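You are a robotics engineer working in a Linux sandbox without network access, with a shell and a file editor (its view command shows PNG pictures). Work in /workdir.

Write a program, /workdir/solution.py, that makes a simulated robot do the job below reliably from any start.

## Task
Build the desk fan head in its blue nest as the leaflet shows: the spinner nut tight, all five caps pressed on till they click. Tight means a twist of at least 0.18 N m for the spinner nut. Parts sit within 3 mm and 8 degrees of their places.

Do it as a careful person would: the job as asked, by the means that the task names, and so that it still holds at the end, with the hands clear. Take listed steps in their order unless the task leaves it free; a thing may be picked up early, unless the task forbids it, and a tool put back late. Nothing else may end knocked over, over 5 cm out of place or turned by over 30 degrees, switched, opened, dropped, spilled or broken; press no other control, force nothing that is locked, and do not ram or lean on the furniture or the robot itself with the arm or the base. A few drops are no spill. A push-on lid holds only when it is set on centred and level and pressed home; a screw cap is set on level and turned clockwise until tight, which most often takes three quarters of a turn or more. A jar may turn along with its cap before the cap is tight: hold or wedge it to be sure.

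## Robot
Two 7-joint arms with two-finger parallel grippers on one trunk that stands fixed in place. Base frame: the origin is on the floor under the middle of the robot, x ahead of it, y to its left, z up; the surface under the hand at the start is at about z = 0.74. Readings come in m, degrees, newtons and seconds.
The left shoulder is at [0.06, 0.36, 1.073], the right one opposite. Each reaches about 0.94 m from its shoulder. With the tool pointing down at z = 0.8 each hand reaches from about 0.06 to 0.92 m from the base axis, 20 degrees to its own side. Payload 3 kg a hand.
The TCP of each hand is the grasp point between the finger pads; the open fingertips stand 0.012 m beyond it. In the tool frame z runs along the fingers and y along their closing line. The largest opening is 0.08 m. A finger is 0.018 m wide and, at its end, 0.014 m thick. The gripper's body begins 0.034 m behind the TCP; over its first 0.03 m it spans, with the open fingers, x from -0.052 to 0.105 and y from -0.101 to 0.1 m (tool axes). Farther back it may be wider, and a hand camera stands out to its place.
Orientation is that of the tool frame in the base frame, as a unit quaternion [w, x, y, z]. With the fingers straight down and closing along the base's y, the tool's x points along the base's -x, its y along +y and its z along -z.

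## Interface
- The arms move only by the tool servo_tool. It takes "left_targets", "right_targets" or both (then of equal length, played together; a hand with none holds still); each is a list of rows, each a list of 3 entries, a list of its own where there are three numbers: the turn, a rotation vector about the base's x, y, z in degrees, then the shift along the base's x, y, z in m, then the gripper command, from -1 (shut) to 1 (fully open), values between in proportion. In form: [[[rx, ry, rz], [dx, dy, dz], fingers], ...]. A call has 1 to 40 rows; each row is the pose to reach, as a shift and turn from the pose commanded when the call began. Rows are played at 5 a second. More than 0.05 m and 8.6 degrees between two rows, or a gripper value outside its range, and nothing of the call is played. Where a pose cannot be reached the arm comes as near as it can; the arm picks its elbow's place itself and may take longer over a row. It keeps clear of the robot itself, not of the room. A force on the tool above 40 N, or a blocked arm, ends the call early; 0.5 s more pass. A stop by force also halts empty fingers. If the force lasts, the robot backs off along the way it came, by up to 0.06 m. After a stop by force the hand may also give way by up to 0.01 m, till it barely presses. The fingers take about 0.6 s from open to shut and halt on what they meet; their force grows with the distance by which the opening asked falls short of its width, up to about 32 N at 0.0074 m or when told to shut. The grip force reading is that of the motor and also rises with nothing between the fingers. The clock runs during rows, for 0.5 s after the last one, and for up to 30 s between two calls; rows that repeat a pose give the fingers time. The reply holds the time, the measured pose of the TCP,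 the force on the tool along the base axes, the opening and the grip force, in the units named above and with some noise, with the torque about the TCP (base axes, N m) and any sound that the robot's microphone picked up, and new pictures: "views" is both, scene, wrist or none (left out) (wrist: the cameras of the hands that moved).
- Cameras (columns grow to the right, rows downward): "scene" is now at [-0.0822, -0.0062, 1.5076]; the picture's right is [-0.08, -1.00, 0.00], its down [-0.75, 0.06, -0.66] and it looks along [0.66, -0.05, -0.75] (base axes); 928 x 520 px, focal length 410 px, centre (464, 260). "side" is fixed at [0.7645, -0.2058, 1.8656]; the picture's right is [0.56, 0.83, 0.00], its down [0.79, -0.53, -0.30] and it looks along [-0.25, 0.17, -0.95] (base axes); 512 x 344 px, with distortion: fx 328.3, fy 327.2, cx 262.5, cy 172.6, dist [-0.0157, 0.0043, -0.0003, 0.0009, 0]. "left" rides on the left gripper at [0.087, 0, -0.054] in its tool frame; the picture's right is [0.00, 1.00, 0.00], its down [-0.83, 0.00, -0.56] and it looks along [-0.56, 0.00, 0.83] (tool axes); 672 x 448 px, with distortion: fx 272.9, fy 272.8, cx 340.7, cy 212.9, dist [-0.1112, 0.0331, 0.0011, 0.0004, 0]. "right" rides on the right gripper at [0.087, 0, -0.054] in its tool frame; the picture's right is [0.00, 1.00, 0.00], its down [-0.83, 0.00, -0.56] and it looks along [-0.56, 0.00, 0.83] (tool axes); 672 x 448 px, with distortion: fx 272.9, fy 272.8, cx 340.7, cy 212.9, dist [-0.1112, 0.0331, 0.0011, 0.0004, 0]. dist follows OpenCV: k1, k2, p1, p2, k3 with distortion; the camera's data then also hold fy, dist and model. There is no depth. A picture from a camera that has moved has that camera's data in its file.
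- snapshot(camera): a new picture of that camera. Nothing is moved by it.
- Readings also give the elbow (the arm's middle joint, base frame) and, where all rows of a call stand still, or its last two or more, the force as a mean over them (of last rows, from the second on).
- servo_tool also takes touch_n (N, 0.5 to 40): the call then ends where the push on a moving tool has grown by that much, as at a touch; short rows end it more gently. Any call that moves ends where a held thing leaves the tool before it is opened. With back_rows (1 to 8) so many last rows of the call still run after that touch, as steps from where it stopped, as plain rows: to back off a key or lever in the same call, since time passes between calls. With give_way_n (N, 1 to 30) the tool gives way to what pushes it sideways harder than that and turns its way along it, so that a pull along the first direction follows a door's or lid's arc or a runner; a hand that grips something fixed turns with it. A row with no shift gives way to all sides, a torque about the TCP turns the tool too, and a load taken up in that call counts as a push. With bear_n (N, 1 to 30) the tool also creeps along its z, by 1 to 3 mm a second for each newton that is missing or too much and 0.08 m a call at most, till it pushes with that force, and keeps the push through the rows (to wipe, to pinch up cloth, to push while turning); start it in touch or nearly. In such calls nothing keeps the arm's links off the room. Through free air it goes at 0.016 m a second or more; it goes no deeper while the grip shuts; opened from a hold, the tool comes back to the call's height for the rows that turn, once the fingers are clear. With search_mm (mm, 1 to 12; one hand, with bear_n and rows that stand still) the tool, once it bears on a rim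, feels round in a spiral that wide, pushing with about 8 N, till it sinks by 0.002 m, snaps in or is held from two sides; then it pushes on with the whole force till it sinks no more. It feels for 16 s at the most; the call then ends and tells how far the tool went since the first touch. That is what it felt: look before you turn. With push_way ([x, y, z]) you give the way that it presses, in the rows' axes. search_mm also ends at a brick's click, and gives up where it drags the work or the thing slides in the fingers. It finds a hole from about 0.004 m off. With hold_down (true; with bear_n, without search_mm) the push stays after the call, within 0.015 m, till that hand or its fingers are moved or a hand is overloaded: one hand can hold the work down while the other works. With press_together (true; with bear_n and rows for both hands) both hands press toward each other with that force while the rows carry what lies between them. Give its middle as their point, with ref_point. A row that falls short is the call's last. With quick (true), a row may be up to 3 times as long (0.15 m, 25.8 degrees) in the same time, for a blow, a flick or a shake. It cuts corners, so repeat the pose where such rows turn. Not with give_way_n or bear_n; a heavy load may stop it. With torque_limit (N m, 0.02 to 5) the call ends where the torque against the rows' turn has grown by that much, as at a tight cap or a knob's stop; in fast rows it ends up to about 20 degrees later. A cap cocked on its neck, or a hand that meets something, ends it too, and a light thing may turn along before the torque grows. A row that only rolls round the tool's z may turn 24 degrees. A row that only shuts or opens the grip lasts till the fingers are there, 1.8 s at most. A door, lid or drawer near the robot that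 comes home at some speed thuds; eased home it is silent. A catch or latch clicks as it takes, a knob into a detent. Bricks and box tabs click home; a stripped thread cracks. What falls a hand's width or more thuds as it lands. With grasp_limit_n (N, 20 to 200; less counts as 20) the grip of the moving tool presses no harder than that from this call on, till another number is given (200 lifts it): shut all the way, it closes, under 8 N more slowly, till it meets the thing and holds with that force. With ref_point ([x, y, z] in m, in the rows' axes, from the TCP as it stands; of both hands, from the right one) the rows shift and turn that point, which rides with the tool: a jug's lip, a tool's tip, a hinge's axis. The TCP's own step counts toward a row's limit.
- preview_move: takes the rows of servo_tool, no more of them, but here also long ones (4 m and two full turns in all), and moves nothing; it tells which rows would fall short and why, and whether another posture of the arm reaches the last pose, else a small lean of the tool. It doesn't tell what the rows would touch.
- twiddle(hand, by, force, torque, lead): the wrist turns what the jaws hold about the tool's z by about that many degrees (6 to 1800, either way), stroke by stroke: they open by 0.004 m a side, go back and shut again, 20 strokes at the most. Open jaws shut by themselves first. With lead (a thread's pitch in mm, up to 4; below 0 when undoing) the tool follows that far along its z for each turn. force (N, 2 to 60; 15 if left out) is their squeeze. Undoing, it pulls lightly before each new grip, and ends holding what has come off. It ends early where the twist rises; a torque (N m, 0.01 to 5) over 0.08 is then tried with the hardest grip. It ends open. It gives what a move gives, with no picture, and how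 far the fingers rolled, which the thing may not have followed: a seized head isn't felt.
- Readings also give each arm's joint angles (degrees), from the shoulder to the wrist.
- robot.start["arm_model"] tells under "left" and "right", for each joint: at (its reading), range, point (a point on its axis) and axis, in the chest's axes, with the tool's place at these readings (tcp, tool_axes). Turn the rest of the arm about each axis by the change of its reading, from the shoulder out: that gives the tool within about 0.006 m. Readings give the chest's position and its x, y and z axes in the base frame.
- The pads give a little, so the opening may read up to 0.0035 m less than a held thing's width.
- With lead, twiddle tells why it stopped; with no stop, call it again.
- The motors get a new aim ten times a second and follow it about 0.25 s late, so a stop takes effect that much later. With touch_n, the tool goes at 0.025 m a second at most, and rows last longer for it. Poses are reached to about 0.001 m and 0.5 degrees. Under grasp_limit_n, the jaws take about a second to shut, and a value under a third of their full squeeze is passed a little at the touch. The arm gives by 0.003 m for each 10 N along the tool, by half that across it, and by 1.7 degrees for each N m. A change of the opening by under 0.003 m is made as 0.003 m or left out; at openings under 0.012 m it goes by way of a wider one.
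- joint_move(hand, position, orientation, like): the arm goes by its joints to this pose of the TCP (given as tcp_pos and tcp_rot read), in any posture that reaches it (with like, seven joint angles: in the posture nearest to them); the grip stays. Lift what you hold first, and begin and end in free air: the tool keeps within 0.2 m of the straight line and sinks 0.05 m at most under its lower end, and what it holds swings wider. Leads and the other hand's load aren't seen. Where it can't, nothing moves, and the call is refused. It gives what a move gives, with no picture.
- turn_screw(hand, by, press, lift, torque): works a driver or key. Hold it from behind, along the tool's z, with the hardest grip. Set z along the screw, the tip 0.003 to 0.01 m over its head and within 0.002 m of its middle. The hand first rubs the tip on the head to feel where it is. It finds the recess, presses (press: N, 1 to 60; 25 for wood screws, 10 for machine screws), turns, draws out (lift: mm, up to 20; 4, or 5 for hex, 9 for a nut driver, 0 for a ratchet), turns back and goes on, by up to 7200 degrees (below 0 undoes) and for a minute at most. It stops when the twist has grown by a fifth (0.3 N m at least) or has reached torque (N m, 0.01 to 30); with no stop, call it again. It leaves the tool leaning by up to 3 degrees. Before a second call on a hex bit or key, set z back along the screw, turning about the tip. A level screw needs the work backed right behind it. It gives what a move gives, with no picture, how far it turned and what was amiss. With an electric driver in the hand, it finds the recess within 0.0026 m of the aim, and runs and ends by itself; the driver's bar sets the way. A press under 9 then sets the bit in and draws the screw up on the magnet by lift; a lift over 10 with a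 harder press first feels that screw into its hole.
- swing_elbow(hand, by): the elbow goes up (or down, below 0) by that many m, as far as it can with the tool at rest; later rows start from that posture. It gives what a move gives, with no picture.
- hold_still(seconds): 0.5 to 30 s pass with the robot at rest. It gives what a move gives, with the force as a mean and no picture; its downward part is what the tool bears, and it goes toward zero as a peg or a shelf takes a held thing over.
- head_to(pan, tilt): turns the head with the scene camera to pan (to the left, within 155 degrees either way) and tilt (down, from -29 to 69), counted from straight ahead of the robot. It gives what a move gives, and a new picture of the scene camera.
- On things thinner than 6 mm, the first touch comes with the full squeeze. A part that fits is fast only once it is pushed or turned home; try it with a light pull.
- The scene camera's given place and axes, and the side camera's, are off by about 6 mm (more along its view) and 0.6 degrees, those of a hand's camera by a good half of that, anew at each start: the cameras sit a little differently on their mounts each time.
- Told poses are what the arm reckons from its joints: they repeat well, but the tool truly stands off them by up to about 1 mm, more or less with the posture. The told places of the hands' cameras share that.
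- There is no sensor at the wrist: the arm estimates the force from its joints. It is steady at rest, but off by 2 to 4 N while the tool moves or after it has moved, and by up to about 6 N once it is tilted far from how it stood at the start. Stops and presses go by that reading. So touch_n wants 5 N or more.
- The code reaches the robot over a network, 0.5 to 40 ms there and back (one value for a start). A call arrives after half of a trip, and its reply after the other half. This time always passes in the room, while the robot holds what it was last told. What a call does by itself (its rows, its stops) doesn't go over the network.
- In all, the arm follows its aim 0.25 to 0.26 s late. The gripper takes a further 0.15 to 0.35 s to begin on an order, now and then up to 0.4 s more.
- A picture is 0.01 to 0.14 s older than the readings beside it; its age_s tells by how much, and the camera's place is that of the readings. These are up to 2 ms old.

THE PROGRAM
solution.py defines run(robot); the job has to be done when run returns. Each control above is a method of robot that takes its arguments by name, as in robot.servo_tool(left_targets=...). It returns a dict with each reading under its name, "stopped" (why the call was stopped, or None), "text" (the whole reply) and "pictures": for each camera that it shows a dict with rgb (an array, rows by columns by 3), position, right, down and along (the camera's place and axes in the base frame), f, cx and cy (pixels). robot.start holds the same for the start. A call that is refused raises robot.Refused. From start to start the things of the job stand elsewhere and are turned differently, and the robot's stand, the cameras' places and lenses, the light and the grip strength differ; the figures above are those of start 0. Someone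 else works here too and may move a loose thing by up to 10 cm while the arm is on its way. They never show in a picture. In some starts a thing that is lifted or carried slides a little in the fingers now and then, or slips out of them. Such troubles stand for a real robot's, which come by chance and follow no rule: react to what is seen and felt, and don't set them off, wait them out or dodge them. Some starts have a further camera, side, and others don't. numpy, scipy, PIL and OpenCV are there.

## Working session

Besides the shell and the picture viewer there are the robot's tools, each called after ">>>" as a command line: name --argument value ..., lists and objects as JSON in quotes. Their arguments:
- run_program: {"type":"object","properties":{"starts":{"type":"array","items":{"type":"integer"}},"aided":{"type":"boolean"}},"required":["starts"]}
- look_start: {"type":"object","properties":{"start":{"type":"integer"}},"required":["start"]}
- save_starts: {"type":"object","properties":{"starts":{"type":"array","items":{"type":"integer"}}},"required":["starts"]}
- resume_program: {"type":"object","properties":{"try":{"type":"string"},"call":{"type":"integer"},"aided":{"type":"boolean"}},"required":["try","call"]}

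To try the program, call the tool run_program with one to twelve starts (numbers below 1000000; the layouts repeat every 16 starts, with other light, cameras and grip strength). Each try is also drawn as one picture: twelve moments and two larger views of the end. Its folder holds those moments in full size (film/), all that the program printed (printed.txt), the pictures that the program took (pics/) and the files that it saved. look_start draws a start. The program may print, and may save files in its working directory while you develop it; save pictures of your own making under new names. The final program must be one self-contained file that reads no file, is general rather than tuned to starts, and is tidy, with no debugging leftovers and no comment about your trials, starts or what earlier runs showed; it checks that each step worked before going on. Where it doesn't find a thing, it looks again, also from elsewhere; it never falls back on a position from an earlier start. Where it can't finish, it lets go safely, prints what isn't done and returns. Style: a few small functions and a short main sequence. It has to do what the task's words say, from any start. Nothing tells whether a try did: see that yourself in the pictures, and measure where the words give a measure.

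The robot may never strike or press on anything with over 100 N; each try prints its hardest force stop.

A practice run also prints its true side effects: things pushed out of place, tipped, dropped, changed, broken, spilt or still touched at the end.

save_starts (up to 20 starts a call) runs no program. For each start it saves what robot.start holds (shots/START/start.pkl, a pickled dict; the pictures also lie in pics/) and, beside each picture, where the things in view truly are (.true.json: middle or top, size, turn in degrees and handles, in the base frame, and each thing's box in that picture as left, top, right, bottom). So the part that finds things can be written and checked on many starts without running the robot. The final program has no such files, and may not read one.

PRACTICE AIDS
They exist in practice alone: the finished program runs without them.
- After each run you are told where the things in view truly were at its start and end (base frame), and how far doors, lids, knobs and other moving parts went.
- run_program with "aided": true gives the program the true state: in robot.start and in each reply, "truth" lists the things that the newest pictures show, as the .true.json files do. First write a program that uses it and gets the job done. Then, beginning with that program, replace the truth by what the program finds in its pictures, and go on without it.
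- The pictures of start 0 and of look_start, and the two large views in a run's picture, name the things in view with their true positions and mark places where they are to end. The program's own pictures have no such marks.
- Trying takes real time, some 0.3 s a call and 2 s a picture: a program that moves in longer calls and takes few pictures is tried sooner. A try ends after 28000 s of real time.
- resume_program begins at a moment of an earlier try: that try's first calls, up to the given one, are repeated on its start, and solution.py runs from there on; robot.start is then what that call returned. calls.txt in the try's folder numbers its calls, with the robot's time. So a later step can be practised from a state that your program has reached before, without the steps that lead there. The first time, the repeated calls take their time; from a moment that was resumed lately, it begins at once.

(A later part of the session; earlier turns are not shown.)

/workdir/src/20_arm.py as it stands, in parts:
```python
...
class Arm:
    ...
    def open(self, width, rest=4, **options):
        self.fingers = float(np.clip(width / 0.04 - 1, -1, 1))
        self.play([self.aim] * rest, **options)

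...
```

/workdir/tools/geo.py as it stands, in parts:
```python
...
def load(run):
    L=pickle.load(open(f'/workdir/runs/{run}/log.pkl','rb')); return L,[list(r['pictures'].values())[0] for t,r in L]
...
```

```bash
cd /workdir; cat exp/dev.py; cat exp/f5.py; cat tools/lg.sh tools/seg.sh tools/offline_tail.py; ls; ls runs | tail -15; ls tools exp
```

```text
# ---- development only
import pickle, time, traceback, os
np.set_printoptions(suppress=True, linewidth=200)
_LOG = open('log.txt', 'w')
_STORE = []
_REC = [None]
def log(*a):
    print(*a, file=_LOG, flush=True)
def mm(v, n=1):
    v = (np.array(v) * 1e3).round(n); return (v if n else v.astype(int)).tolist()
NAMES = {'spacer': 'spacer', 'hub': 'hub', 'blade': 'blade', 'disc': 'disc', 'nut': 'nut', 'ring': 'rim ring', 'guard': 'guard', 'stud cap': 'stud cap', 'centre cap': 'cent', 'back': 'back'}
def keep(tag, *things):
    truth = _REC[0].truth if _REC[0] else None
    if truth and tag in ('load', 'see', 'seated', 'put'):
        F = things[2]; c = CLOUDS[things[0]]; mid = carry(F, (c.min(0) + c.max(0)) / 2)
        ts = [t for t in (truth['things'] if isinstance(truth, dict) else truth) if NAMES[things[0]] in t['name']]
        if ts:
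            t = min(ts, key=lambda t: np.linalg.norm(t['centre'] - mid))
            log('      true', mm(F[:3, :3].T @ (t['centre'] - mid)), 'tilt', t['tilt'], round(tilt(F)))
    _STORE.append((tag, *[pack(t) for t in things]))
def pack(t):
    if isinstance(t, View):
        d = {k: v for k, v in t.__dict__.items() if k in ('camera', 'tool', 'width', 'focal', 'centre', 'lens', 'side', 'call')}; d['gains'] = t.arm.gains.copy(); d['_view'] = 2; return d
    if isinstance(t, (list, tuple)): return [pack(x) for x in t]
    return t
def show(T):
    return f"{mm(T[:3,3])} {Rotation.from_matrix(T[:3,:3]).as_euler('ZYX',degrees=True).round(1).tolist()}".replace(', ', ',')
_look = Arm.look
def _look2(self):
    v = _look(self); v.call, v.side, v.arm = _REC[0].n, self.side, self; return v
Arm.look = _look2
class Recorder:
    def __init__(self, robot):
        self._r = robot; self.start = robot.start; self.Refused = robot.Refused; self.n = 0; self.truth = robot.start.get('truth'); _REC[0] = self; self.t = 0
    def __getattr__(self, name):
        def call(**kw):
            self.n += 1
            if self.t > 3200: raise RuntimeError('too long')
            try:
                r = getattr(self._r, name)(**kw)
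            except self.Refused as e:
                log(f'  #{self.n} {name} REFUSED {e}'); raise
            if 'truth' in r: self.truth = r['truth']
            side = kw.get('hand') or ('left' if 'left_targets' in kw else 'right')
            if side + '_tcp_pos' in r:
                self.t = r['time_s']
                o = {k: v for k, v in kw.items() if not k.endswith('targets') and k not in ('position', 'orientation', 'like', 'hand')}
                known = ('left_', 'right_', 'left joints', 'right joints', 'chest', 'head pan', 'time_s', 'pictures', 'stops so far')
                extra = ' | '.join(l for l in r['text'].split('\n') if not l.startswith(known))
                log(f"  #{self.n} {name[:3]} {side[0]} t{r['time_s']:.0f} p{np.round(np.array(r[side+'_tcp_pos'])*1000,1).tolist()} F{r[side+'_force']} w{r[side+'_gripper_width']*1000:.1f} {o or ''} {extra}")
            return r
        return call
_run, _move = run, move
def move(bench, *a, **k):
    keep('state', _REC[0].n, [(t.kind, t.frame) for t in bench.fixtures], [(t.kind, t.frame) for t in bench.fan], [(t.kind, t.frame) for t in bench.loose], bench.area, [(x.mount, x.gains) for x in bench.arms])
    log(f'--- call {_REC[0].n} t {_REC[0].t:.0f}')
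    return _move(bench, *a, **k)
def run(robot):
    t0 = time.process_time()
    if 'arm_model' in robot.start: keep('start', {**robot.start, 'pictures': {k: {a: b for a, b in p.items() if a != 'rgb'} for k, p in robot.start['pictures'].items()}})
    try:
        globals().get('experiment', _run)(Recorder(robot))
    except Exception:
        log(traceback.format_exc()); print(traceback.format_exc()[-600:])
    log('cpu', round(time.process_time() - t0), 'calls', _REC[0].n, 't', round(_REC[0].t))
    pickle.dump(_STORE, open('store.pkl', 'wb'))
def restore(robot, folder, call, start):
    """The bench as it was at a logged state of an earlier try."""
    S = pickle.load(open(f'/workdir/runs/{folder}/store.pkl', 'rb'))
    _, n, fix, fan, loose, area, cams = [e for e in S if e[0] == 'state' and e[1] <= call][-1]
    now, first = robot.start, [e[1] for e in S if e[0] == 'start']
    robot.start = first[0] if first else pickle.load(open(f'/workdir/shots/{start}/start.pkl', 'rb')); keep('start', robot.start)
    b = Bench(robot); b.area = area
    b.fixtures, b.fan, b.loose = ([Thing(*t) for t in x] for x in (fix, fan, loose))
    for a, (m, g) in zip(b.arms, cams): a.read(now); a.mount, a.gains, a.fingers = m, g, a.width / 0.04 - 1
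    return b
def experiment(robot):
    global click
    b = restore(robot, '031_start22', 788, 22)
    real = click
    click = lambda arm, forces: False if forces[0] == 12 else real(arm, forces)
    while wanted := missing(b):
        move(b, *choose(b, building_moves(b, wanted[0]), wanted[0]))
#!/bin/bash
# compact log of a run: lg.sh RUN [all]
f=$(ls -d /workdir/runs/$1*/ | head -1)log.txt
if [ -n "$2" ]; then sed -E 's/  #/#/; s/ +$//; s/, /,/g; s/the force on the tool changed by as much as was asked.*/TOUCH/' $f | grep -v '^   cand'; else grep -v '^  #' $f | grep -v '^   cand' | sed 's/, /,/g'; fi
#!/bin/bash
# seg.sh RUN FROM TO : log between calls
/workdir/tools/lg.sh $1 all | grep -v '^survey\|near' | awk -v a=$2 -v b=$3 '/^#/{n=substr($1,2)+0} n>=a&&n<=b' | sed -E 's/; the commanded.*//; s/ ser / /; s/stopped in row/stop/' | cut -c1-${4:-150}

import pickle, glob, time
np.set_printoptions(suppress=True, linewidth=200)
def log(*a): print(*a)
def keep(*a): pass
def mm(v, n=1):
    v = (np.array(v) * 1e3).round(n); return (v if n else v.astype(int)).tolist()
def show(T):
    return f"{mm(T[:3,3])} {Rotation.from_matrix(T[:3,:3]).as_euler('ZYX',degrees=True).round(1).tolist()}".replace(', ', ',')
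class LazyView(View):
    def __getattr__(self, name):
        if name != 'rgb': raise AttributeError(name)
        self.rgb = cv2.imread(shot_files(self.folder)[self.call])[..., ::-1].astype(np.float32) * np.float32(self.gains); return self.rgb
_FOLDER = [None]
import functools, re
@functools.cache
def shot_files(folder):
    calls = [int(m) for m in re.findall(r'^  #(\d+) (?:\w+ [lr] |\w+ REF)', open(folder + '/log.txt').read(), re.M)]
    total = re.findall(r'calls (\d+) t', open(folder + '/log.txt').read())
    shots = sorted(set(range(1, (int(total[-1]) if total else max(calls)) + 1)) - set(calls))
    files = sorted((f for f in glob.glob(folder + '/pics/*.png') if '/000_' not in f), key=lambda f: int(f.split('/')[-1].split('_')[0]))
    return dict(zip(shots[::-1], files[::-1]))
def finger_screen(v): return finger_shape(v.width), v.tool
def unpack(t):
    if isinstance(t, dict) and t.get('_view') == 2:
        v = LazyView.__new__(LazyView); v.__dict__.update(t); v.folder = _FOLDER[0]; v.screens = [finger_screen(v)]; return v
    if isinstance(t, dict) and '_view' in t:
        v = View.__new__(View); v.__dict__.update(t); v.rgb = t['rgb'].astype(np.float32); v.centre = np.where(np.abs(v.centre - [340.7, 212.9]) < 0.01, v.centre - 0.5, v.centre); v.screens = [finger_screen(v)]; return v
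    if isinstance(t, (list, tuple)): return [unpack(x) for x in t]
    return t
def store(run, tags=None):
    f = glob.glob(f'/workdir/runs/{run}store.pkl' if run.endswith('/') else f'/workdir/runs/{run}*/store.pkl')[0]
    _FOLDER[0] = f[:-10]
    return [unpack(s) for s in pickle.load(open(f, 'rb')) if tags is None or s[0] in tags]
def save(name, im): cv2.imwrite('/workdir/tmp/' + name, np.ascontiguousarray(np.clip(im, 0, 255).astype(np.uint8)[..., ::-1]))
def mont(ims, name, cols=2):
    ims = list(ims)
    while len(ims) % cols: ims.append(np.zeros_like(ims[0]))
    save(name, np.vstack([np.hstack(ims[k:k + cols]) for k in range(0, len(ims), cols)]))
def zoom(view, centre, half, k, marks=(), grid=0, gamma=1):
    hx, hy = (half, half) if np.isscalar(half) else half
    x0, y0 = int(centre[0] - hx), int(centre[1] - hy)
    M = np.array([[k, 0, -k * x0 + (k - 1) / 2], [0, k, -k * y0 + (k - 1) / 2]], float)
    im = np.clip(cv2.warpAffine(view.rgb, M, (int(2 * hx * k), int(2 * hy * k)), flags=cv2.INTER_CUBIC), 0, 255)
    im = (255 * (im / 255) ** gamma).astype(np.uint8)
    for uv, col in marks:
        for p in np.reshape(uv, (-1, 2)) @ M[:, :2].T + M[:, 2]:
            if np.all(np.abs(p) < 1e4): cv2.circle(im, (int(p[0] * 16), int(p[1] * 16)), 12, col, -1, cv2.LINE_AA, 4)
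    if grid:
        for x in range(-(-x0 // grid) * grid, int(x0 + 2 * hx), grid):
            X = int((x - x0 + .5) * k); cv2.line(im, (X, 0), (X, 8), (255, 0, 255)); cv2.putText(im, str(x), (X - 10, 20), 0, .35, (255, 0, 255))
        for y in range(-(-y0 // grid) * grid, int(y0 + 2 * hy), grid):
            Y = int((y - y0 + .5) * k); cv2.line(im, (0, Y), (8, Y), (255, 0, 255)); cv2.putText(im, str(y), (10, Y + 4), 0, .35, (255, 0, 255))
    return im
class FakeRobot:
    def __init__(self, s): self.start = pickle.load(open(f'/workdir/shots/{s}/start.pkl', 'rb'))
def overlay(view, items, half=70, k=4, centre=None, screens=(), gamma=1, grid=0):
    marks = []
    for shape, T in items:
        ch, px, ac, ol, w = edge_marks(view, shape, T, screens)
        marks += [(px[ol], (0, 255, 0)), (px[~ol], (0, 200, 255))]
    if centre is None: centre = np.concatenate([m[0] for m in marks]).mean(0)
    return zoom(view, centre, half, k, marks, grid, gamma)
class StoredRobot:
    def __init__(self, run):
        self.start = [e[1] for e in pickle.load(open(glob.glob(f'/workdir/runs/{run}*/store.pkl')[0], 'rb')) if e[0] == 'start'][0]
def bench_at(run, call=10 ** 6):
    S = pickle.load(open(glob.glob(f'/workdir/runs/{run}*/store.pkl')[0], 'rb'))
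    _, n, fix, fan, loose, area, cams = [e for e in S if e[0] == 'state' and e[1] <= call][-1]
    b = Bench(StoredRobot(run)); b.area = area
    b.fixtures, b.fan, b.loose = ([Thing(*t) for t in x] for x in (fix, fan, loose))
    for a, (m, g) in zip(b.arms, cams): a.mount, a.gains = m, g
    return b
build.sh
exp
log.txt
pics
runs
shots
solution.py
src
start0
tmp
tools
031_start24
031_start28
032_start24
033_start24
034_start22
035_start19
035_start25
035_start26
035_start27
035_start29
035_start30
035_start31
035_start36
035_start37
035_start44
exp:
calib.py
common.py
dev.py
devlib.py
e1.py
e10.py
e11.py
e2.py
e3.py
e4.py
e5.py
e6.py
e7.py
e8.py
e9.py
f1.py
f2.py
f3.py
f4.py
f5.py

tools:
b1.py
b2.py
b3.py
b4.py
b5.py
b6.py
ba.py
ba2.py
base0.py
far.py
fingerfit.py
geo.py
h1.py
h2.py
h3.py
layouts.py
lg.sh
lib.py
m1.py
m2.py
m3.py
m4.py
m5.py
m6.py
m7.py
map.py
n1.py
offline_tail.py
olddata.py
p1.py
p2.py
pfit.py
s1.py
s2.py
s3.py
seg.sh
stuck.py
sub.py
sym.py
symall.sh
t1.py
t2.py
v.py
w1.py
why.py
```

```bash
cd /workdir; cat tools/s3.py; cd tools; for r in 19 27 31; do echo == $r; python3 s3.py 035_start$r 2>&1 | tail -30; done
```

```text
import re,glob,numpy as np,sys
for f in sorted(glob.glob(f'runs/{sys.argv[1]}_*/log.txt')):
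    L=open(f).read().split('\n'); call=0; out=[]; n=0; take=''
    for i,l in enumerate(L):
        m=re.match(r'  #(\d+)',l)
        if m: call=m[1]
        if l.startswith('TAKE'): n+=1; take=l
        if 'slipped' in l: out.append(f'{n}:{call} SLIP {take[5:13]}')
        m=re.match(r'  load ([a-z ]+) (\[.*?\]) (\[.*?\]) ([\d.]+) w ([\d.]+) tcp (.*)',l)
        if m and not L[i-1].startswith('  shut'):
            d=np.array(eval(m[2])); a=np.array(eval(m[3])); tr=np.array(eval(re.search(r'\[.*\]',L[i+1])[0])) if 'true' in L[i+1] else np.zeros(3)
            if abs(d[2])>1.5 or np.linalg.norm(d)>3 or np.abs(a).max()>5: out.append(f"{n}:{call} {m[1]}{'*' if 'lambda' in take else ''} {m[2]}{m[3]} {m[4]} t{tr}".replace(', ',','))
    print(f.split('/')[1],n,'\n   '.join(['']+out))
== 19
== 27
== 31
```

```bash
cd /workdir; python3 tools/s3.py 035; grep -l slipped runs/*/log.txt
```

```text
035_start19 1 
   1:67 SLIP spacer r
035_start25 25 
035_start26 23 
   10:387 blade [-3.7,-0.1,-4.2][0.2,11.0,-0.1] 0.39 t[ 0.5  0.  -5.8]
   10:397 blade [-5.5,0.2,1.1][0.3,11.3,0.1] 0.43 t[ 6.  -0.6 -1.2]
   18:757 SLIP blade le
   19:799 SLIP blade le
   20:840 SLIP blade le
   22:923 blade* [-3.1,-0.5,-7.9][-0.5,13.7,-0.5] 0.45 t[-0.1  0.   2.3]
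   22:933 blade* [0.0,0.3,3.7][0.4,4.3,-0.2] 0.66 t[-0.8  0.5  1.1]
035_start27 23 
   22:933 stud cap [0.5,-0.1,-3.1][0.0,-0.3,-0.1] 0.92 t[-0.1  0.9  0.9]
   23:972 SLIP stud cap
035_start29 21 
035_start30 25 
   25:1085 stud cap [5.6,-0.1,-0.9][-0.0,-1.5,-0.1] 0.62 t[-4.6  0.3  2.9]
035_start31 44 
   16:670 blade* [-3.5,0.2,0.5][0.2,4.6,0.0] 0.54 t[ 2.4 -0.1 -0.5]
   22:893 SLIP stud cap
   23:936 SLIP stud cap
   25:1012 SLIP stud cap
   28:1152 stud cap [-0.0,0.1,-6.0][-0.0,0.1,0.1] 0.29 t[-10.9  -0.5   5.6]
   28:1162 stud cap [4.8,0.3,-5.7][0.0,-0.7,0.3] 0.38 t[-13.9   0.1  11.8]
   29:1218 stud cap [3.6,-0.2,-2.8][-0.0,0.2,-0.1] 0.62 t[-2.9  0.8  2.7]
035_start36 31 
035_start37 31 
   20:790 blade* [0.7,-0.1,-2.3][0.3,2.4,-0.1] 0.48 t[-1.3 -0.   1.4]
   27:1064 stud cap [2.0,-0.0,-0.3][-0.0,-9.2,-0.0] 0.71 t[-1.   0.1  1.4]
035_start44 30 
   9:378 blade* [-5.0,0.3,2.0][0.6,0.1,-0.5] 0.52 t[ 3.2 -0.3 -1.5]
runs/031_start23/log.txt
runs/035_start19/log.txt
runs/035_start26/log.txt
runs/035_start27/log.txt
runs/035_start31/log.txt
```

```bash
cd /workdir; for f in $(grep -l slipped runs/03*/log.txt runs/02[5-9]*/log.txt); do echo "== $f"; grep -v '^   cand' $f | grep -B5 'FAILED.*slipped' | cut -c1-230 | sed -E 's/; the commanded.*//' ; done | head -150
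```

```text
== runs/031_start23/log.txt
  shut 12.0 [10.0, 13.0]
  load blade [1.9,-0.5,-1.7] [1.3,-3.9,-0.3] 0.61 w 12.0 tcp [5.5,0.1,8.9] [179.7,16.7,179.3]
      true [-0.3, -0.1, 0.1] tilt 16 17
  #618 ser l t1060 p[575.5, 392.0, 778.3] F[1.2, 2.0, 2.7] w12.0  
  #619 ser l t1062 p[574.8, 392.1, 892.7] F[0.3, 1.8, 1.8] w0.0  stopped in row 5 (left hand): the held thing left the tool
FAILED the blade has slipped out of the fingers
--
  #863 ser l t1483 p[545.4, 100.7, 756.4] F[1.2, 0.9, 3.7] w67.3 {'touch_n': 7} 
  #864 ser l t1485 p[545.4, 100.6, 756.5] F[1.3, 1.0, 3.8] w59.8  
  shut 59.8 [23.6, 67.4]
  #865 ser l t1486 p[545.3, 100.8, 771.3] F[2.1, -0.6, 4.3] w59.8  
  #866 ser l t1488 p[546.0, 100.6, 901.3] F[1.7, 0.7, 3.3] w0.0  stopped in row 5 (left hand): the held thing left the tool
FAILED the blade has slipped out of the fingers
== runs/035_start19/log.txt
  #61 ser r t116 p[605.3, -169.0, 884.0] F[-1.9, -0.9, 1.6] w22.6 {'touch_n': 10} 
  #62 ser r t118 p[653.4, -222.7, 893.9] F[-1.3, -0.1, -1.1] w22.6  
  #64 ser r t119 p[604.9, -169.2, 884.0] F[-0.5, -1.3, 1.1] w9.6  stopped in row 5 (right hand): the held thing left the tool
  #65 ser r t120 p[673.0, -145.5, 893.9] F[-0.8, -1.5, 0.9] w0.0  
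  #67 ser r t122 p[605.3, -168.5, 883.8] F[-0.6, -1.4, 0.4] w0.0  
FAILED the spacer has slipped out of the fingers
== runs/035_start26/log.txt
  #754 ser l t1336 p[639.7, 67.3, 758.3] F[-2.8, 0.6, 7.3] w56.4 {'grasp_limit_n': 20} 
  #755 ser l t1337 p[639.7, 67.4, 758.8] F[-3.3, 1.1, 8.3] w55.5 {'grasp_limit_n': 200} 
  shut 55.5 [23.4, 66.7]
  #756 ser l t1338 p[640.2, 69.2, 764.2] F[-0.4, 1.3, 3.1] w36.3  stopped in row 2 (left hand): the force on the tool passed its limit at 60 N (the readings are from after the stop)
  #757 ser l t1340 p[639.9, 69.1, 986.4] F[-0.1, 1.7, 0.6] w0.0  
FAILED the blade has slipped out of the fingers
--
  #796 ser l t1416 p[648.6, 64.4, 762.0] F[-2.5, 0.8, 10.5] w49.2 {'grasp_limit_n': 200} 
  shut 49.2 [22.7, 66.0]
  #797 ser l t1417 p[647.8, 65.7, 771.0] F[0.2, 1.5, 2.2] w18.6  stopped in row 2 (left hand): the held thing left the tool
  #798 ser l t1418 p[649.8, 66.0, 778.0] F[-0.6, 2.0, 3.3] w0.0 {'touch_n': 10} stopped in row 1 (left hand): the force on the tool changed by as much as was asked
  #799 ser l t1420 p[649.4, 66.0, 989.8] F[0.1, 1.7, 1.9] w0.0  
FAILED the blade has slipped out of the fingers
--
  #837 ser l t1495 p[667.3, 63.8, 758.2] F[-2.7, 1.9, 7.3] w56.1 {'grasp_limit_n': 20} 
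  #838 ser l t1496 p[667.3, 64.5, 759.1] F[-2.9, 2.1, 7.4] w55.5 {'grasp_limit_n': 200} 
  shut 55.5 [23.4, 66.7]
  #839 ser l t1497 p[667.6, 64.7, 770.4] F[-0.7, 1.2, 0.6] w54.9  
  #840 ser l t1499 p[667.0, 64.6, 882.5] F[-0.3, 1.5, 0.8] w8.4  stopped in row 5 (left hand): the held thing left the tool
FAILED the blade has slipped out of the fingers
== runs/035_start27/log.txt
  #969 ser l t1738 p[440.9, -121.8, 759.9] F[-2.6, -0.1, 2.1] w13.3 {'grasp_limit_n': 200} 
  shut 13.3 [11.5, 16.0]
  #970 ser l t1739 p[440.6, -121.9, 775.1] F[-0.4, 0.8, -1.2] w13.3  
  #971 ser l t1740 p[440.5, -122.1, 774.6] F[-0.7, 0.7, -0.8] w13.3 {'touch_n': 10} 
  #972 ser l t1741 p[439.3, -122.3, 865.0] F[-1.4, -0.3, 0.7] w0.0  stopped in row 4 (left hand): the held thing left the tool
FAILED the stud cap has slipped out of the fingers
== runs/035_start31/log.txt
  #890 ser r t1657 p[692.1, -349.9, 756.5] F[-1.7, -1.3, 0.4] w13.0 {'grasp_limit_n': 20} 
  #891 ser r t1658 p[692.1, -349.9, 756.5] F[-1.6, -1.3, 0.4] w12.8 {'grasp_limit_n': 200} 
  shut 12.8 [11.5, 16.0]
  #892 ser r t1659 p[692.3, -350.1, 771.4] F[-2.6, -1.5, -2.1] w12.8  
  #893 ser r t1661 p[691.9, -350.3, 980.4] F[-1.7, -2.2, -0.1] w0.0  heard: thud | stopped in row 8 (right hand): the held thing left the tool
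FAILED the stud cap has slipped out of the fingers
--
  #933 ser r t1739 p[740.6, -327.5, 771.3] F[-0.8, -1.9, 0.8] w12.8  
  #934 ser r t1741 p[740.7, -327.5, 989.5] F[-2.6, -2.7, 0.0] w12.8  
  load stud cap [0.5,-0.0,-0.1] [-0.0,-0.7,-0.0] 0.75 w 12.8 tcp [-0.5,0.0,17.2] [180.0,-0.8,-179.9]
      true [-0.9, -0.5, 0.6] tilt 0 1
  #936 joi r t1742 p[734.2, -313.4, 991.1] F[-3.2, -2.3, 1.3] w0.0  heard: thud | stopped (right hand): the held thing left the tool
FAILED the stud cap has slipped out of the fingers
--
  #1009 ser r t1886 p[715.5, -428.4, 757.5] F[-2.7, -1.9, 2.7] w13.0 {'grasp_limit_n': 20} 
  #1010 ser r t1887 p[715.5, -428.4, 757.5] F[-2.8, -1.8, 2.6] w12.5 {'grasp_limit_n': 200} 
  shut 12.5 [11.5, 16.0]
  #1011 ser r t1888 p[715.2, -429.4, 772.1] F[-2.8, -1.9, -0.1] w12.5  
  #1012 ser r t1891 p[714.9, -429.3, 990.6] F[-3.8, -1.0, 0.8] w0.0  heard: thud | stopped in row 8 (right hand): the held thing left the tool
FAILED the stud cap has slipped out of the fingers
```

```bash
cd /workdir; ls runs/035_start30; tools/seg.sh 035_start30 1048 1095 170
```

```text
calls.txt
film.png
log.txt
printed.txt
solution.py
store.pkl
#1049 r t1878 p[729.2,-195.1,803.1] F[0.6,-2.6,-1.3] w23.6
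  see stud cap [0.4,0.3,-0.2] [0.0,-0.0,0.0] 0.9 0.92 3 [729.6,-194.7,739.4] [0.0,-0.0,-0.0]
      true [0.4,-1.3,0.6] tilt 0 0
#1051 r t1879 p[729.1,-195.0,803.4] F[0.7,-2.4,-1.5] w23.6
#1052 r t1880 p[729.1,-195.0,803.3] F[0.6,-2.4,-1.4] w23.6
#1053 r t1883 p[729.5,-194.3,758.7] F[0.8,-0.2,-1.0] w23.6 {'touch_n': 7}
#1054 r t1886 p[729.5,-194.3,758.7] F[0.7,-0.2,-1.0] w13.0 {'grasp_limit_n': 20}
#1055 r t1887 p[729.5,-194.3,758.7] F[0.7,-0.2,-1.1] w13.0 {'grasp_limit_n': 200}
  shut 13.0 [11.5,16.0]
#1056 r t1888 p[729.6,-194.5,773.2] F[0.8,-0.9,-2.5] w13.0
#1057 r t1890 p[729.9,-194.9,989.7] F[-0.7,-1.2,-1.1] w13.0
  load stud cap [0.7,-0.0,0.1] [0.0,-0.6,-0.0] 0.87 w 13.0 tcp [-0.2,0.0,19.2] [-179.8,15.3,-179.9]
      true [-0.9,-0.2,0.0] tilt 0 1
#1059 joi r t1894 p[818.9,-133.3,989.7] F[0.0,-1.1,0.4] w13.0
#1060 r t1896 p[818.5,-133.6,930.4] F[0.2,-1.0,0.7] w13.0
#1061 r t1898 p[818.6,-133.6,886.4] F[-0.8,1.0,1.9] w13.0 {'touch_n': 10}
#1062 r t1900 p[813.7,-205.7,897.2] F[1.1,-0.1,-1.2] w13.0
#1064 r t1901 p[818.5,-133.7,886.7] F[-0.6,-0.2,0.7] w13.0
#1065 r t1903 p[843.5,-176.7,896.9] F[-0.7,-0.4,0.0] w13.0
#1067 r t1904 p[818.6,-133.4,887.1] F[0.2,0.0,0.9] w13.0
  load stud cap [0.4,-0.0,-0.2] [0.0,-0.3,-0.0] 0.71 w 13.0 tcp [-0.5,0.0,19.4] [-179.9,15.0,-180.0]
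      true [-1.1,-0.3,0.3] tilt 1 0
  base guard [-0.5,-0.0,0.2] [0.4,-0.0,0.0] 0.54 3 0.4
#1069 r t1906 p[819.3,-133.1,887.4] F[0.9,-1.4,0.3] w13.0
#1070 r t1908 p[820.6,-133.3,881.9] F[0.4,-1.9,2.1] w13.0 {'touch_n': 6} stop 6 (right hand): TOUCH
#1071 r t1909 p[819.7,-132.6,882.2] F[0.8,0.5,2.4] w13.0 {'touch_n': 6} stop 5 (right hand): TOUCH
  sink 13.2 [0.4,0.6]
#1072 r t1926 p[821.3,-129.1,876.6] F[-4.8,-1.1,7.9] w12.7 {'bear_n': 8,'search_mm': 3.5,'push_way': [0,0,-1]} the right tool went since the first touch: [0.0013,0.0036,-
#1073 r t1928 p[822.2,-129.3,875.3] F[0.5,-0.1,-0.8] w12.7 {'touch_n': 6} stop 4 (right hand): TOUCH
#1074 r t1929 p[822.0,-129.5,875.4] F[0.0,0.2,1.2] w12.7 {'touch_n': 6} stop 3 (right hand): TOUCH
  searched 6.4 [2.7,3.7]
#1075 r t1930 p[822.2,-130.5,889.9] F[-0.4,-1.0,-0.5] w12.7
#1076 r t1931 p[822.5,-131.2,989.5] F[-0.3,-0.2,-0.3] w12.7
#1077 joi r t1932 p[819.3,-132.9,990.3] F[0.4,0.2,-1.1] w12.7
#1078 r t1934 p[819.3,-133.0,930.3] F[-0.3,-1.1,1.4] w12.7
#1079 r t1936 p[819.5,-132.7,887.2] F[-0.2,0.6,1.2] w12.7 {'touch_n': 10}
#1080 r t1938 p[833.8,-203.6,897.3] F[0.8,-2.0,1.1] w12.7
#1082 r t1939 p[819.6,-133.3,887.7] F[0.5,0.7,0.8] w12.7
#1083 r t1940 p[818.8,-76.8,897.5] F[0.3,-1.4,-0.5] w12.7
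#1085 r t1942 p[819.3,-133.5,887.2] F[-0.5,1.8,0.3] w12.7
  load stud cap [5.6,-0.1,-0.9] [-0.0,-1.5,-0.1] 0.62 w 12.7 tcp [-5.6,0.1,20.5] [-179.8,13.6,179.9]
      true [-4.6,0.3,2.9] tilt 24 2
  base guard [0.4,0.7,-0.3] [-0.3,0.0,-0.0] 0.58 3 0.3
#1087 r t1944 p[815.2,-130.3,887.2] F[-0.2,0.1,-1.5] w12.7
#1088 r t1946 p[815.3,-130.1,881.4] F[-0.6,0.6,0.3] w12.7 {'touch_n': 6} stop 6 (right hand): TOUCH
#1089 r t1948 p[815.9,-130.1,878.6] F[-1.0,-0.1,3.0] w12.7 {'touch_n': 6} stop 7 (right hand): TOUCH
#1090 r t1949 p[815.5,-130.5,877.9] F[-1.2,-0.4,3.7] w12.7 {'touch_n': 6} stop 6 (right hand): TOUCH
#1091 r t1951 p[815.7,-130.0,877.2] F[-0.4,-1.2,3.2] w12.7 {'touch_n': 6} stop 5 (right hand): TOUCH
#1092 r t1952 p[816.0,-130.3,877.5] F[0.9,-0.5,3.0] w12.7 {'touch_n': 6} stop 4 (right hand): TOUCH
  sink 7.7 [1.1,0.3]
#1093 r t1960 p[813.5,-128.0,871.1] F[0.5,1.0,1.0] w12.7 {'bear_n': 8,'search_mm': 3.5,'push_way': [0,0,-1]} the right tool went since the first touch: [-0.0027,0.0024,-0
#1094 r t1961 p[813.3,-127.2,870.5] F[-0.2,1.3,3.8] w12.7 {'touch_n': 6}
  searched 0.7 [-1.6,3.4]
#1095 r t1964 p[813.1,-127.3,870.5] F[-0.3,0.1,-1.2] w17.7
```

```bash
cd /workdir; tools/seg.sh 035_start26 372 410 170; for k in 'stud cap' 'nut' 'spacer' 'centre cap' hub disc; do echo "$k: $(cat runs/035_start{25,29,30,36,37,44,27,26}/log.txt | grep "^  see $k" | sed -E 's/.*\] ([0-9.]+) [0-9.]+ [0-9] .*/\1/' | sort | tr '\n' ' ')"; done
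```

```text
#372 r t715 p[507.1,216.0,929.3] F[-1.0,0.6,0.8] w19.8
#373 r t720 p[507.2,215.5,823.4] F[0.0,0.9,1.8] w19.8 {'touch_n': 10}
#374 r t722 p[567.1,175.7,835.0] F[-1.0,-0.3,0.4] w19.8
#376 r t724 p[507.4,215.9,823.9] F[-0.9,0.9,0.5] w19.8
#377 r t725 p[541.7,245.9,831.6] F[-2.8,1.0,-0.5] w19.8
#379 r t726 p[507.0,215.3,823.7] F[0.2,0.2,0.4] w19.8
  see blade [0.4,0.0,0.4] [-0.3,0.3,0.5] 0.82 0.88 3 [497.9,214.7,761.6] [-0.2,2.0,-2.5]
      true [-1.3,0.0,0.6] tilt 3 3
#381 r t727 p[507.0,215.4,823.6] F[0.1,-0.3,0.6] w19.8
#382 r t728 p[507.8,215.5,823.7] F[-0.8,1.4,1.8] w19.8
#383 r t730 p[507.6,216.0,778.7] F[-1.1,0.6,0.9] w19.8 {'touch_n': 7}
#384 r t733 p[507.6,215.3,779.3] F[-1.8,-2.0,1.1] w11.4 {'grasp_limit_n': 20}
#385 r t735 p[507.6,215.3,779.3] F[-1.9,-1.8,0.9] w11.4 {'grasp_limit_n': 200}
  shut 11.4 [9.2,13.7]
#386 r t736 p[507.5,215.7,793.2] F[-1.9,-0.3,0.8] w11.4
#387 r t738 p[507.4,215.2,989.2] F[-0.9,0.8,-0.2] w10.8
  load blade [-3.7,-0.1,-4.2] [0.2,11.0,-0.1] 0.39 w 10.8 tcp [8.2,0.0,24.2] [179.9,10.9,179.8]
      true [0.5,0.0,-5.8] tilt 29 13
#389 joi r t743 p[631.4,-57.7,989.8] F[-0.4,0.3,0.3] w10.8
#390 r t744 p[631.6,-57.2,930.2] F[-1.7,0.3,0.7] w10.8
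#391 r t746 p[631.8,-57.6,902.1] F[-0.9,0.8,-0.4] w10.8 {'touch_n': 10}
#392 r t748 p[599.8,7.1,912.0] F[-0.5,0.5,0.1] w10.8
#394 r t749 p[631.8,-57.8,902.0] F[0.0,1.2,-0.8] w10.8
#395 r t751 p[559.9,-62.2,912.2] F[-1.2,2.3,0.5] w10.8
#397 r t752 p[632.1,-57.5,901.9] F[-0.9,0.6,0.0] w10.8
  load blade [-5.5,0.2,1.1] [0.3,11.3,0.1] 0.43 w 10.8 tcp [9.0,-0.2,25.4] [179.6,22.2,179.8]
      true [6.0,-0.6,-1.2] tilt 16 12
  base hub [0.1,0.8,-0.4] [0.0,-0.0,0.0] 0.88 3 0.0
#399 r t754 p[630.5,-56.8,902.1] F[-1.7,0.5,-1.4] w10.8
#400 r t760 p[630.8,-56.4,853.2] F[-1.3,0.6,0.6] w10.8 {'touch_n': 6} stop 28 (right hand): TOUCH
#401 r t761 p[630.8,-56.4,853.1] F[-0.5,1.0,1.6] w10.8 {'touch_n': 6} stop 4 (right hand): TOUCH
  sink 9.6 [0.3,0.4]
#402 r t776 p[626.6,-52.3,827.2] F[-0.2,0.7,0.5] w11.1 {'bear_n': 8,'search_mm': 3.5,'push_way': [0,0,-1]} the right tool went since the first touch: [-0.0042,0.004,-0.02
#403 r t778 p[626.8,-52.4,842.3] F[-1.5,0.5,-0.6] w11.1 {'touch_n': 6}
  searched -1.2 [-3.7,4.4]
#404 r t780 p[626.9,-52.8,842.0] F[-1.5,0.5,-1.8] w15.9
#405 r t781 p[626.6,-52.7,853.5] F[-1.6,1.4,-1.7] w15.9
#406 r t782 p[627.0,-52.6,884.4] F[-0.7,0.6,-0.4] w15.9
  seated blade [0.0,0.9,0.0] [2.6,-1.7,-0.4] 0.09
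      true [13.6,6.9,-14.8] tilt 33 2
#408 r t784 p[595.2,12.8,894.2] F[-2.3,1.6,-1.2] w15.9
#410 r t785 p[626.7,-52.3,883.6] F[-1.5,-0.2,-0.4] w15.9
stud cap: 0.76 0.78 0.8 0.83 0.84 0.84 0.85 0.85 0.85 0.85 0.86 0.87 0.87 0.88 0.88 0.89 0.89 0.9 0.9 0.9 0.91 0.91 0.91 0.91 0.91 0.92 0.93 0.93 0.93 
nut: 0.7 0.71 0.74 0.74 0.76 0.77 0.82 0.83 
spacer: 0.72 0.75 0.75 0.76 0.76 0.77 0.78 0.79 0.79 0.79 0.8 0.81 
centre cap: 0.89 0.9 0.92 0.92 0.95 
hub: 0.0 0.83 0.87 0.88 0.88 0.89 0.9 0.91 0.92 0.92 
disc: 0.0 0.73 0.77 0.82 0.83 0.84 0.87 0.87 
```

```bash
cd /workdir; ls shots | head -30 | tr '\n' ' '; f=$(ls shots/0/pics/*.true.json | head -1); python3 -c "
import json,sys
d=json.load(open('$f'))
t=d['things'] if isinstance(d,dict) else d
print([k for k in d] if isinstance(d,dict) else '')
for x in t[:16]:
    if 'stud' in x['name'] or 'nut' in x['name']: print(x)
"; grep -n '^--- call\|^TAKE' runs/035_start25/log.txt | paste - - | cut -c1-150; df -h /workdir | tail -1
```

```text
0 1 10 11 12 13 14 15 2 3 4 5 6 7 8 9 ['time_s', 'things']
{'name': 'spinner nut', 'centre': [0.468, -0.382, 0.748], 'size': [0.029, 0.029, 0.017], 'yaw': -65.0, 'tilt': 0, 'foot_top_z': [0.74, 0.757]}
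{'name': 'stud cap', 'centre': [0.548, 0.099, 0.747], 'size': [0.014, 0.014, 0.014], 'yaw': -74.0, 'tilt': 0, 'foot_top_z': [0.74, 0.754], 'box': [169, 52, 186, 66]}
{'name': 'stud cap', 'centre': [0.404, -0.192, 0.747], 'size': [0.014, 0.014, 0.014], 'yaw': 44.0, 'tilt': 0, 'foot_top_z': [0.74, 0.754]}
{'name': 'stud cap', 'centre': [0.484, -0.1, 0.747], 'size': [0.014, 0.014, 0.014], 'yaw': 122.0, 'tilt': 0, 'foot_top_z': [0.74, 0.754], 'box': [-30, -21, -16, -2]}
{'name': 'stud cap', 'centre': [0.56, -0.311, 0.747], 'size': [0.014, 0.014, 0.014], 'yaw': 62.0, 'tilt': 0, 'foot_top_z': [0.74, 0.754]}
53:--- call 39 t 54	54:TAKE spacer right 0.4 setting_grips back [583.8,-255.0,753.6] [120.0,-0.0,-180.0]
94:--- call 74 t 146	95:TAKE hub right 0.6 setting_grips back [549.1,-318.3,754.7] [-95.4,0.0,180.0]
136:--- call 111 t 204	137:TAKE blade left 1.0 root_grips hub [506.5,316.4,779.7] [-179.8,-2.5,-178.0]
179:--- call 149 t 262	180:TAKE blade left 0.3 <lambda> rack [539.5,525.4,754.2] [68.6,0.0,180.0]
230:--- call 192 t 332	231:TAKE blade left 0.9 root_grips hub [508.4,114.8,778.4] [179.9,-1.9,179.7]
273:--- call 230 t 390	274:TAKE blade left 0.3 <lambda> rack [480.5,-27.2,754.2] [176.7,0.0,180.0]
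359:--- call 294 t 489	360:TAKE blade left 0.8 <lambda> rack [528.2,523.0,754.2] [121.7,0.0,180.0]
409:--- call 336 t 571	410:TAKE blade right 2.3 root_grips hub [508.7,265.1,778.8] [179.8,-1.9,179.9]
452:--- call 374 t 632	453:TAKE blade left 1.0 <lambda> rack [807.7,108.8,754.2] [52.5,0.0,180.0]
504:--- call 418 t 706	505:TAKE blade left 1.8 root_grips hub [508.5,115.2,778.8] [180.0,-1.8,-179.9]
546:--- call 455 t 760	547:TAKE blade left 0.5 any_grips None [585.4,182.3,753.9] [-133.2,0.0,-180.0]
583:--- call 489 t 829	584:TAKE blade left 0.3 <lambda> rack [622.4,444.4,754.2] [-87.6,0.0,-180.0]
638:--- call 535 t 918	639:TAKE blade left 2.1 root_grips hub [508.3,115.2,778.1] [179.8,-1.7,-179.4]
680:--- call 572 t 974	681:TAKE blade right 3.7 any_grips None [458.9,224.1,753.6] [-168.3,0.0,180.0]
718:--- call 607 t 1038	719:TAKE blade left 0.4 <lambda> rack [505.8,-269.4,754.2] [165.4,0.0,180.0]
774:--- call 654 t 1112	775:TAKE blade left 1.9 root_grips hub [509.1,115.3,778.5] [179.7,-1.8,180.0]
817:--- call 692 t 1166	818:TAKE disc right 0.9 setting_grips back [736.3,-486.6,755.2] [-15.0,-0.0,-180.0]
861:--- call 731 t 1228	862:TAKE nut left 0.0 setting_grips back [678.9,126.8,757.5] [75.0,0.0,-180.0]
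909:--- call 773 t 1447	910:TAKE ring left 0.0 setting_grips back [810.5,316.5,770.4] [86.8,-0.0,180.0]
951:--- call 810 t 1501	952:TAKE guard right 0.0 setting_grips back [717.6,-294.7,774.0] [131.7,-0.0,-180.0]
994:--- call 848 t 1559	995:TAKE stud cap right 0.3 setting_grips guard [568.9,-187.0,757.0] [-150.0,-0.0,-180.0]
1049:--- call 895 t 1638	1050:TAKE stud cap right 0.3 setting_grips guard [515.3,-86.8,757.0] [-180.0,-0.0,180.0]
1103:--- call 942 t 1712	1104:TAKE stud cap right 0.7 setting_grips guard [475.0,-413.8,757.9] [-15.0,8.0,180.0]
1161:--- call 992 t 1794	1162:TAKE stud cap right 0.8 setting_grips guard [580.8,-141.4,758.1] [-135.0,8.0,-180.0]
1213:--- call 1036 t 1860	1214:TAKE centre cap right 0.6 setting_grips guard [527.4,-452.8,754.6] [-105.0,-0.0,180.0]
/dev/vda        252G  2.1G   80G   3% /
```

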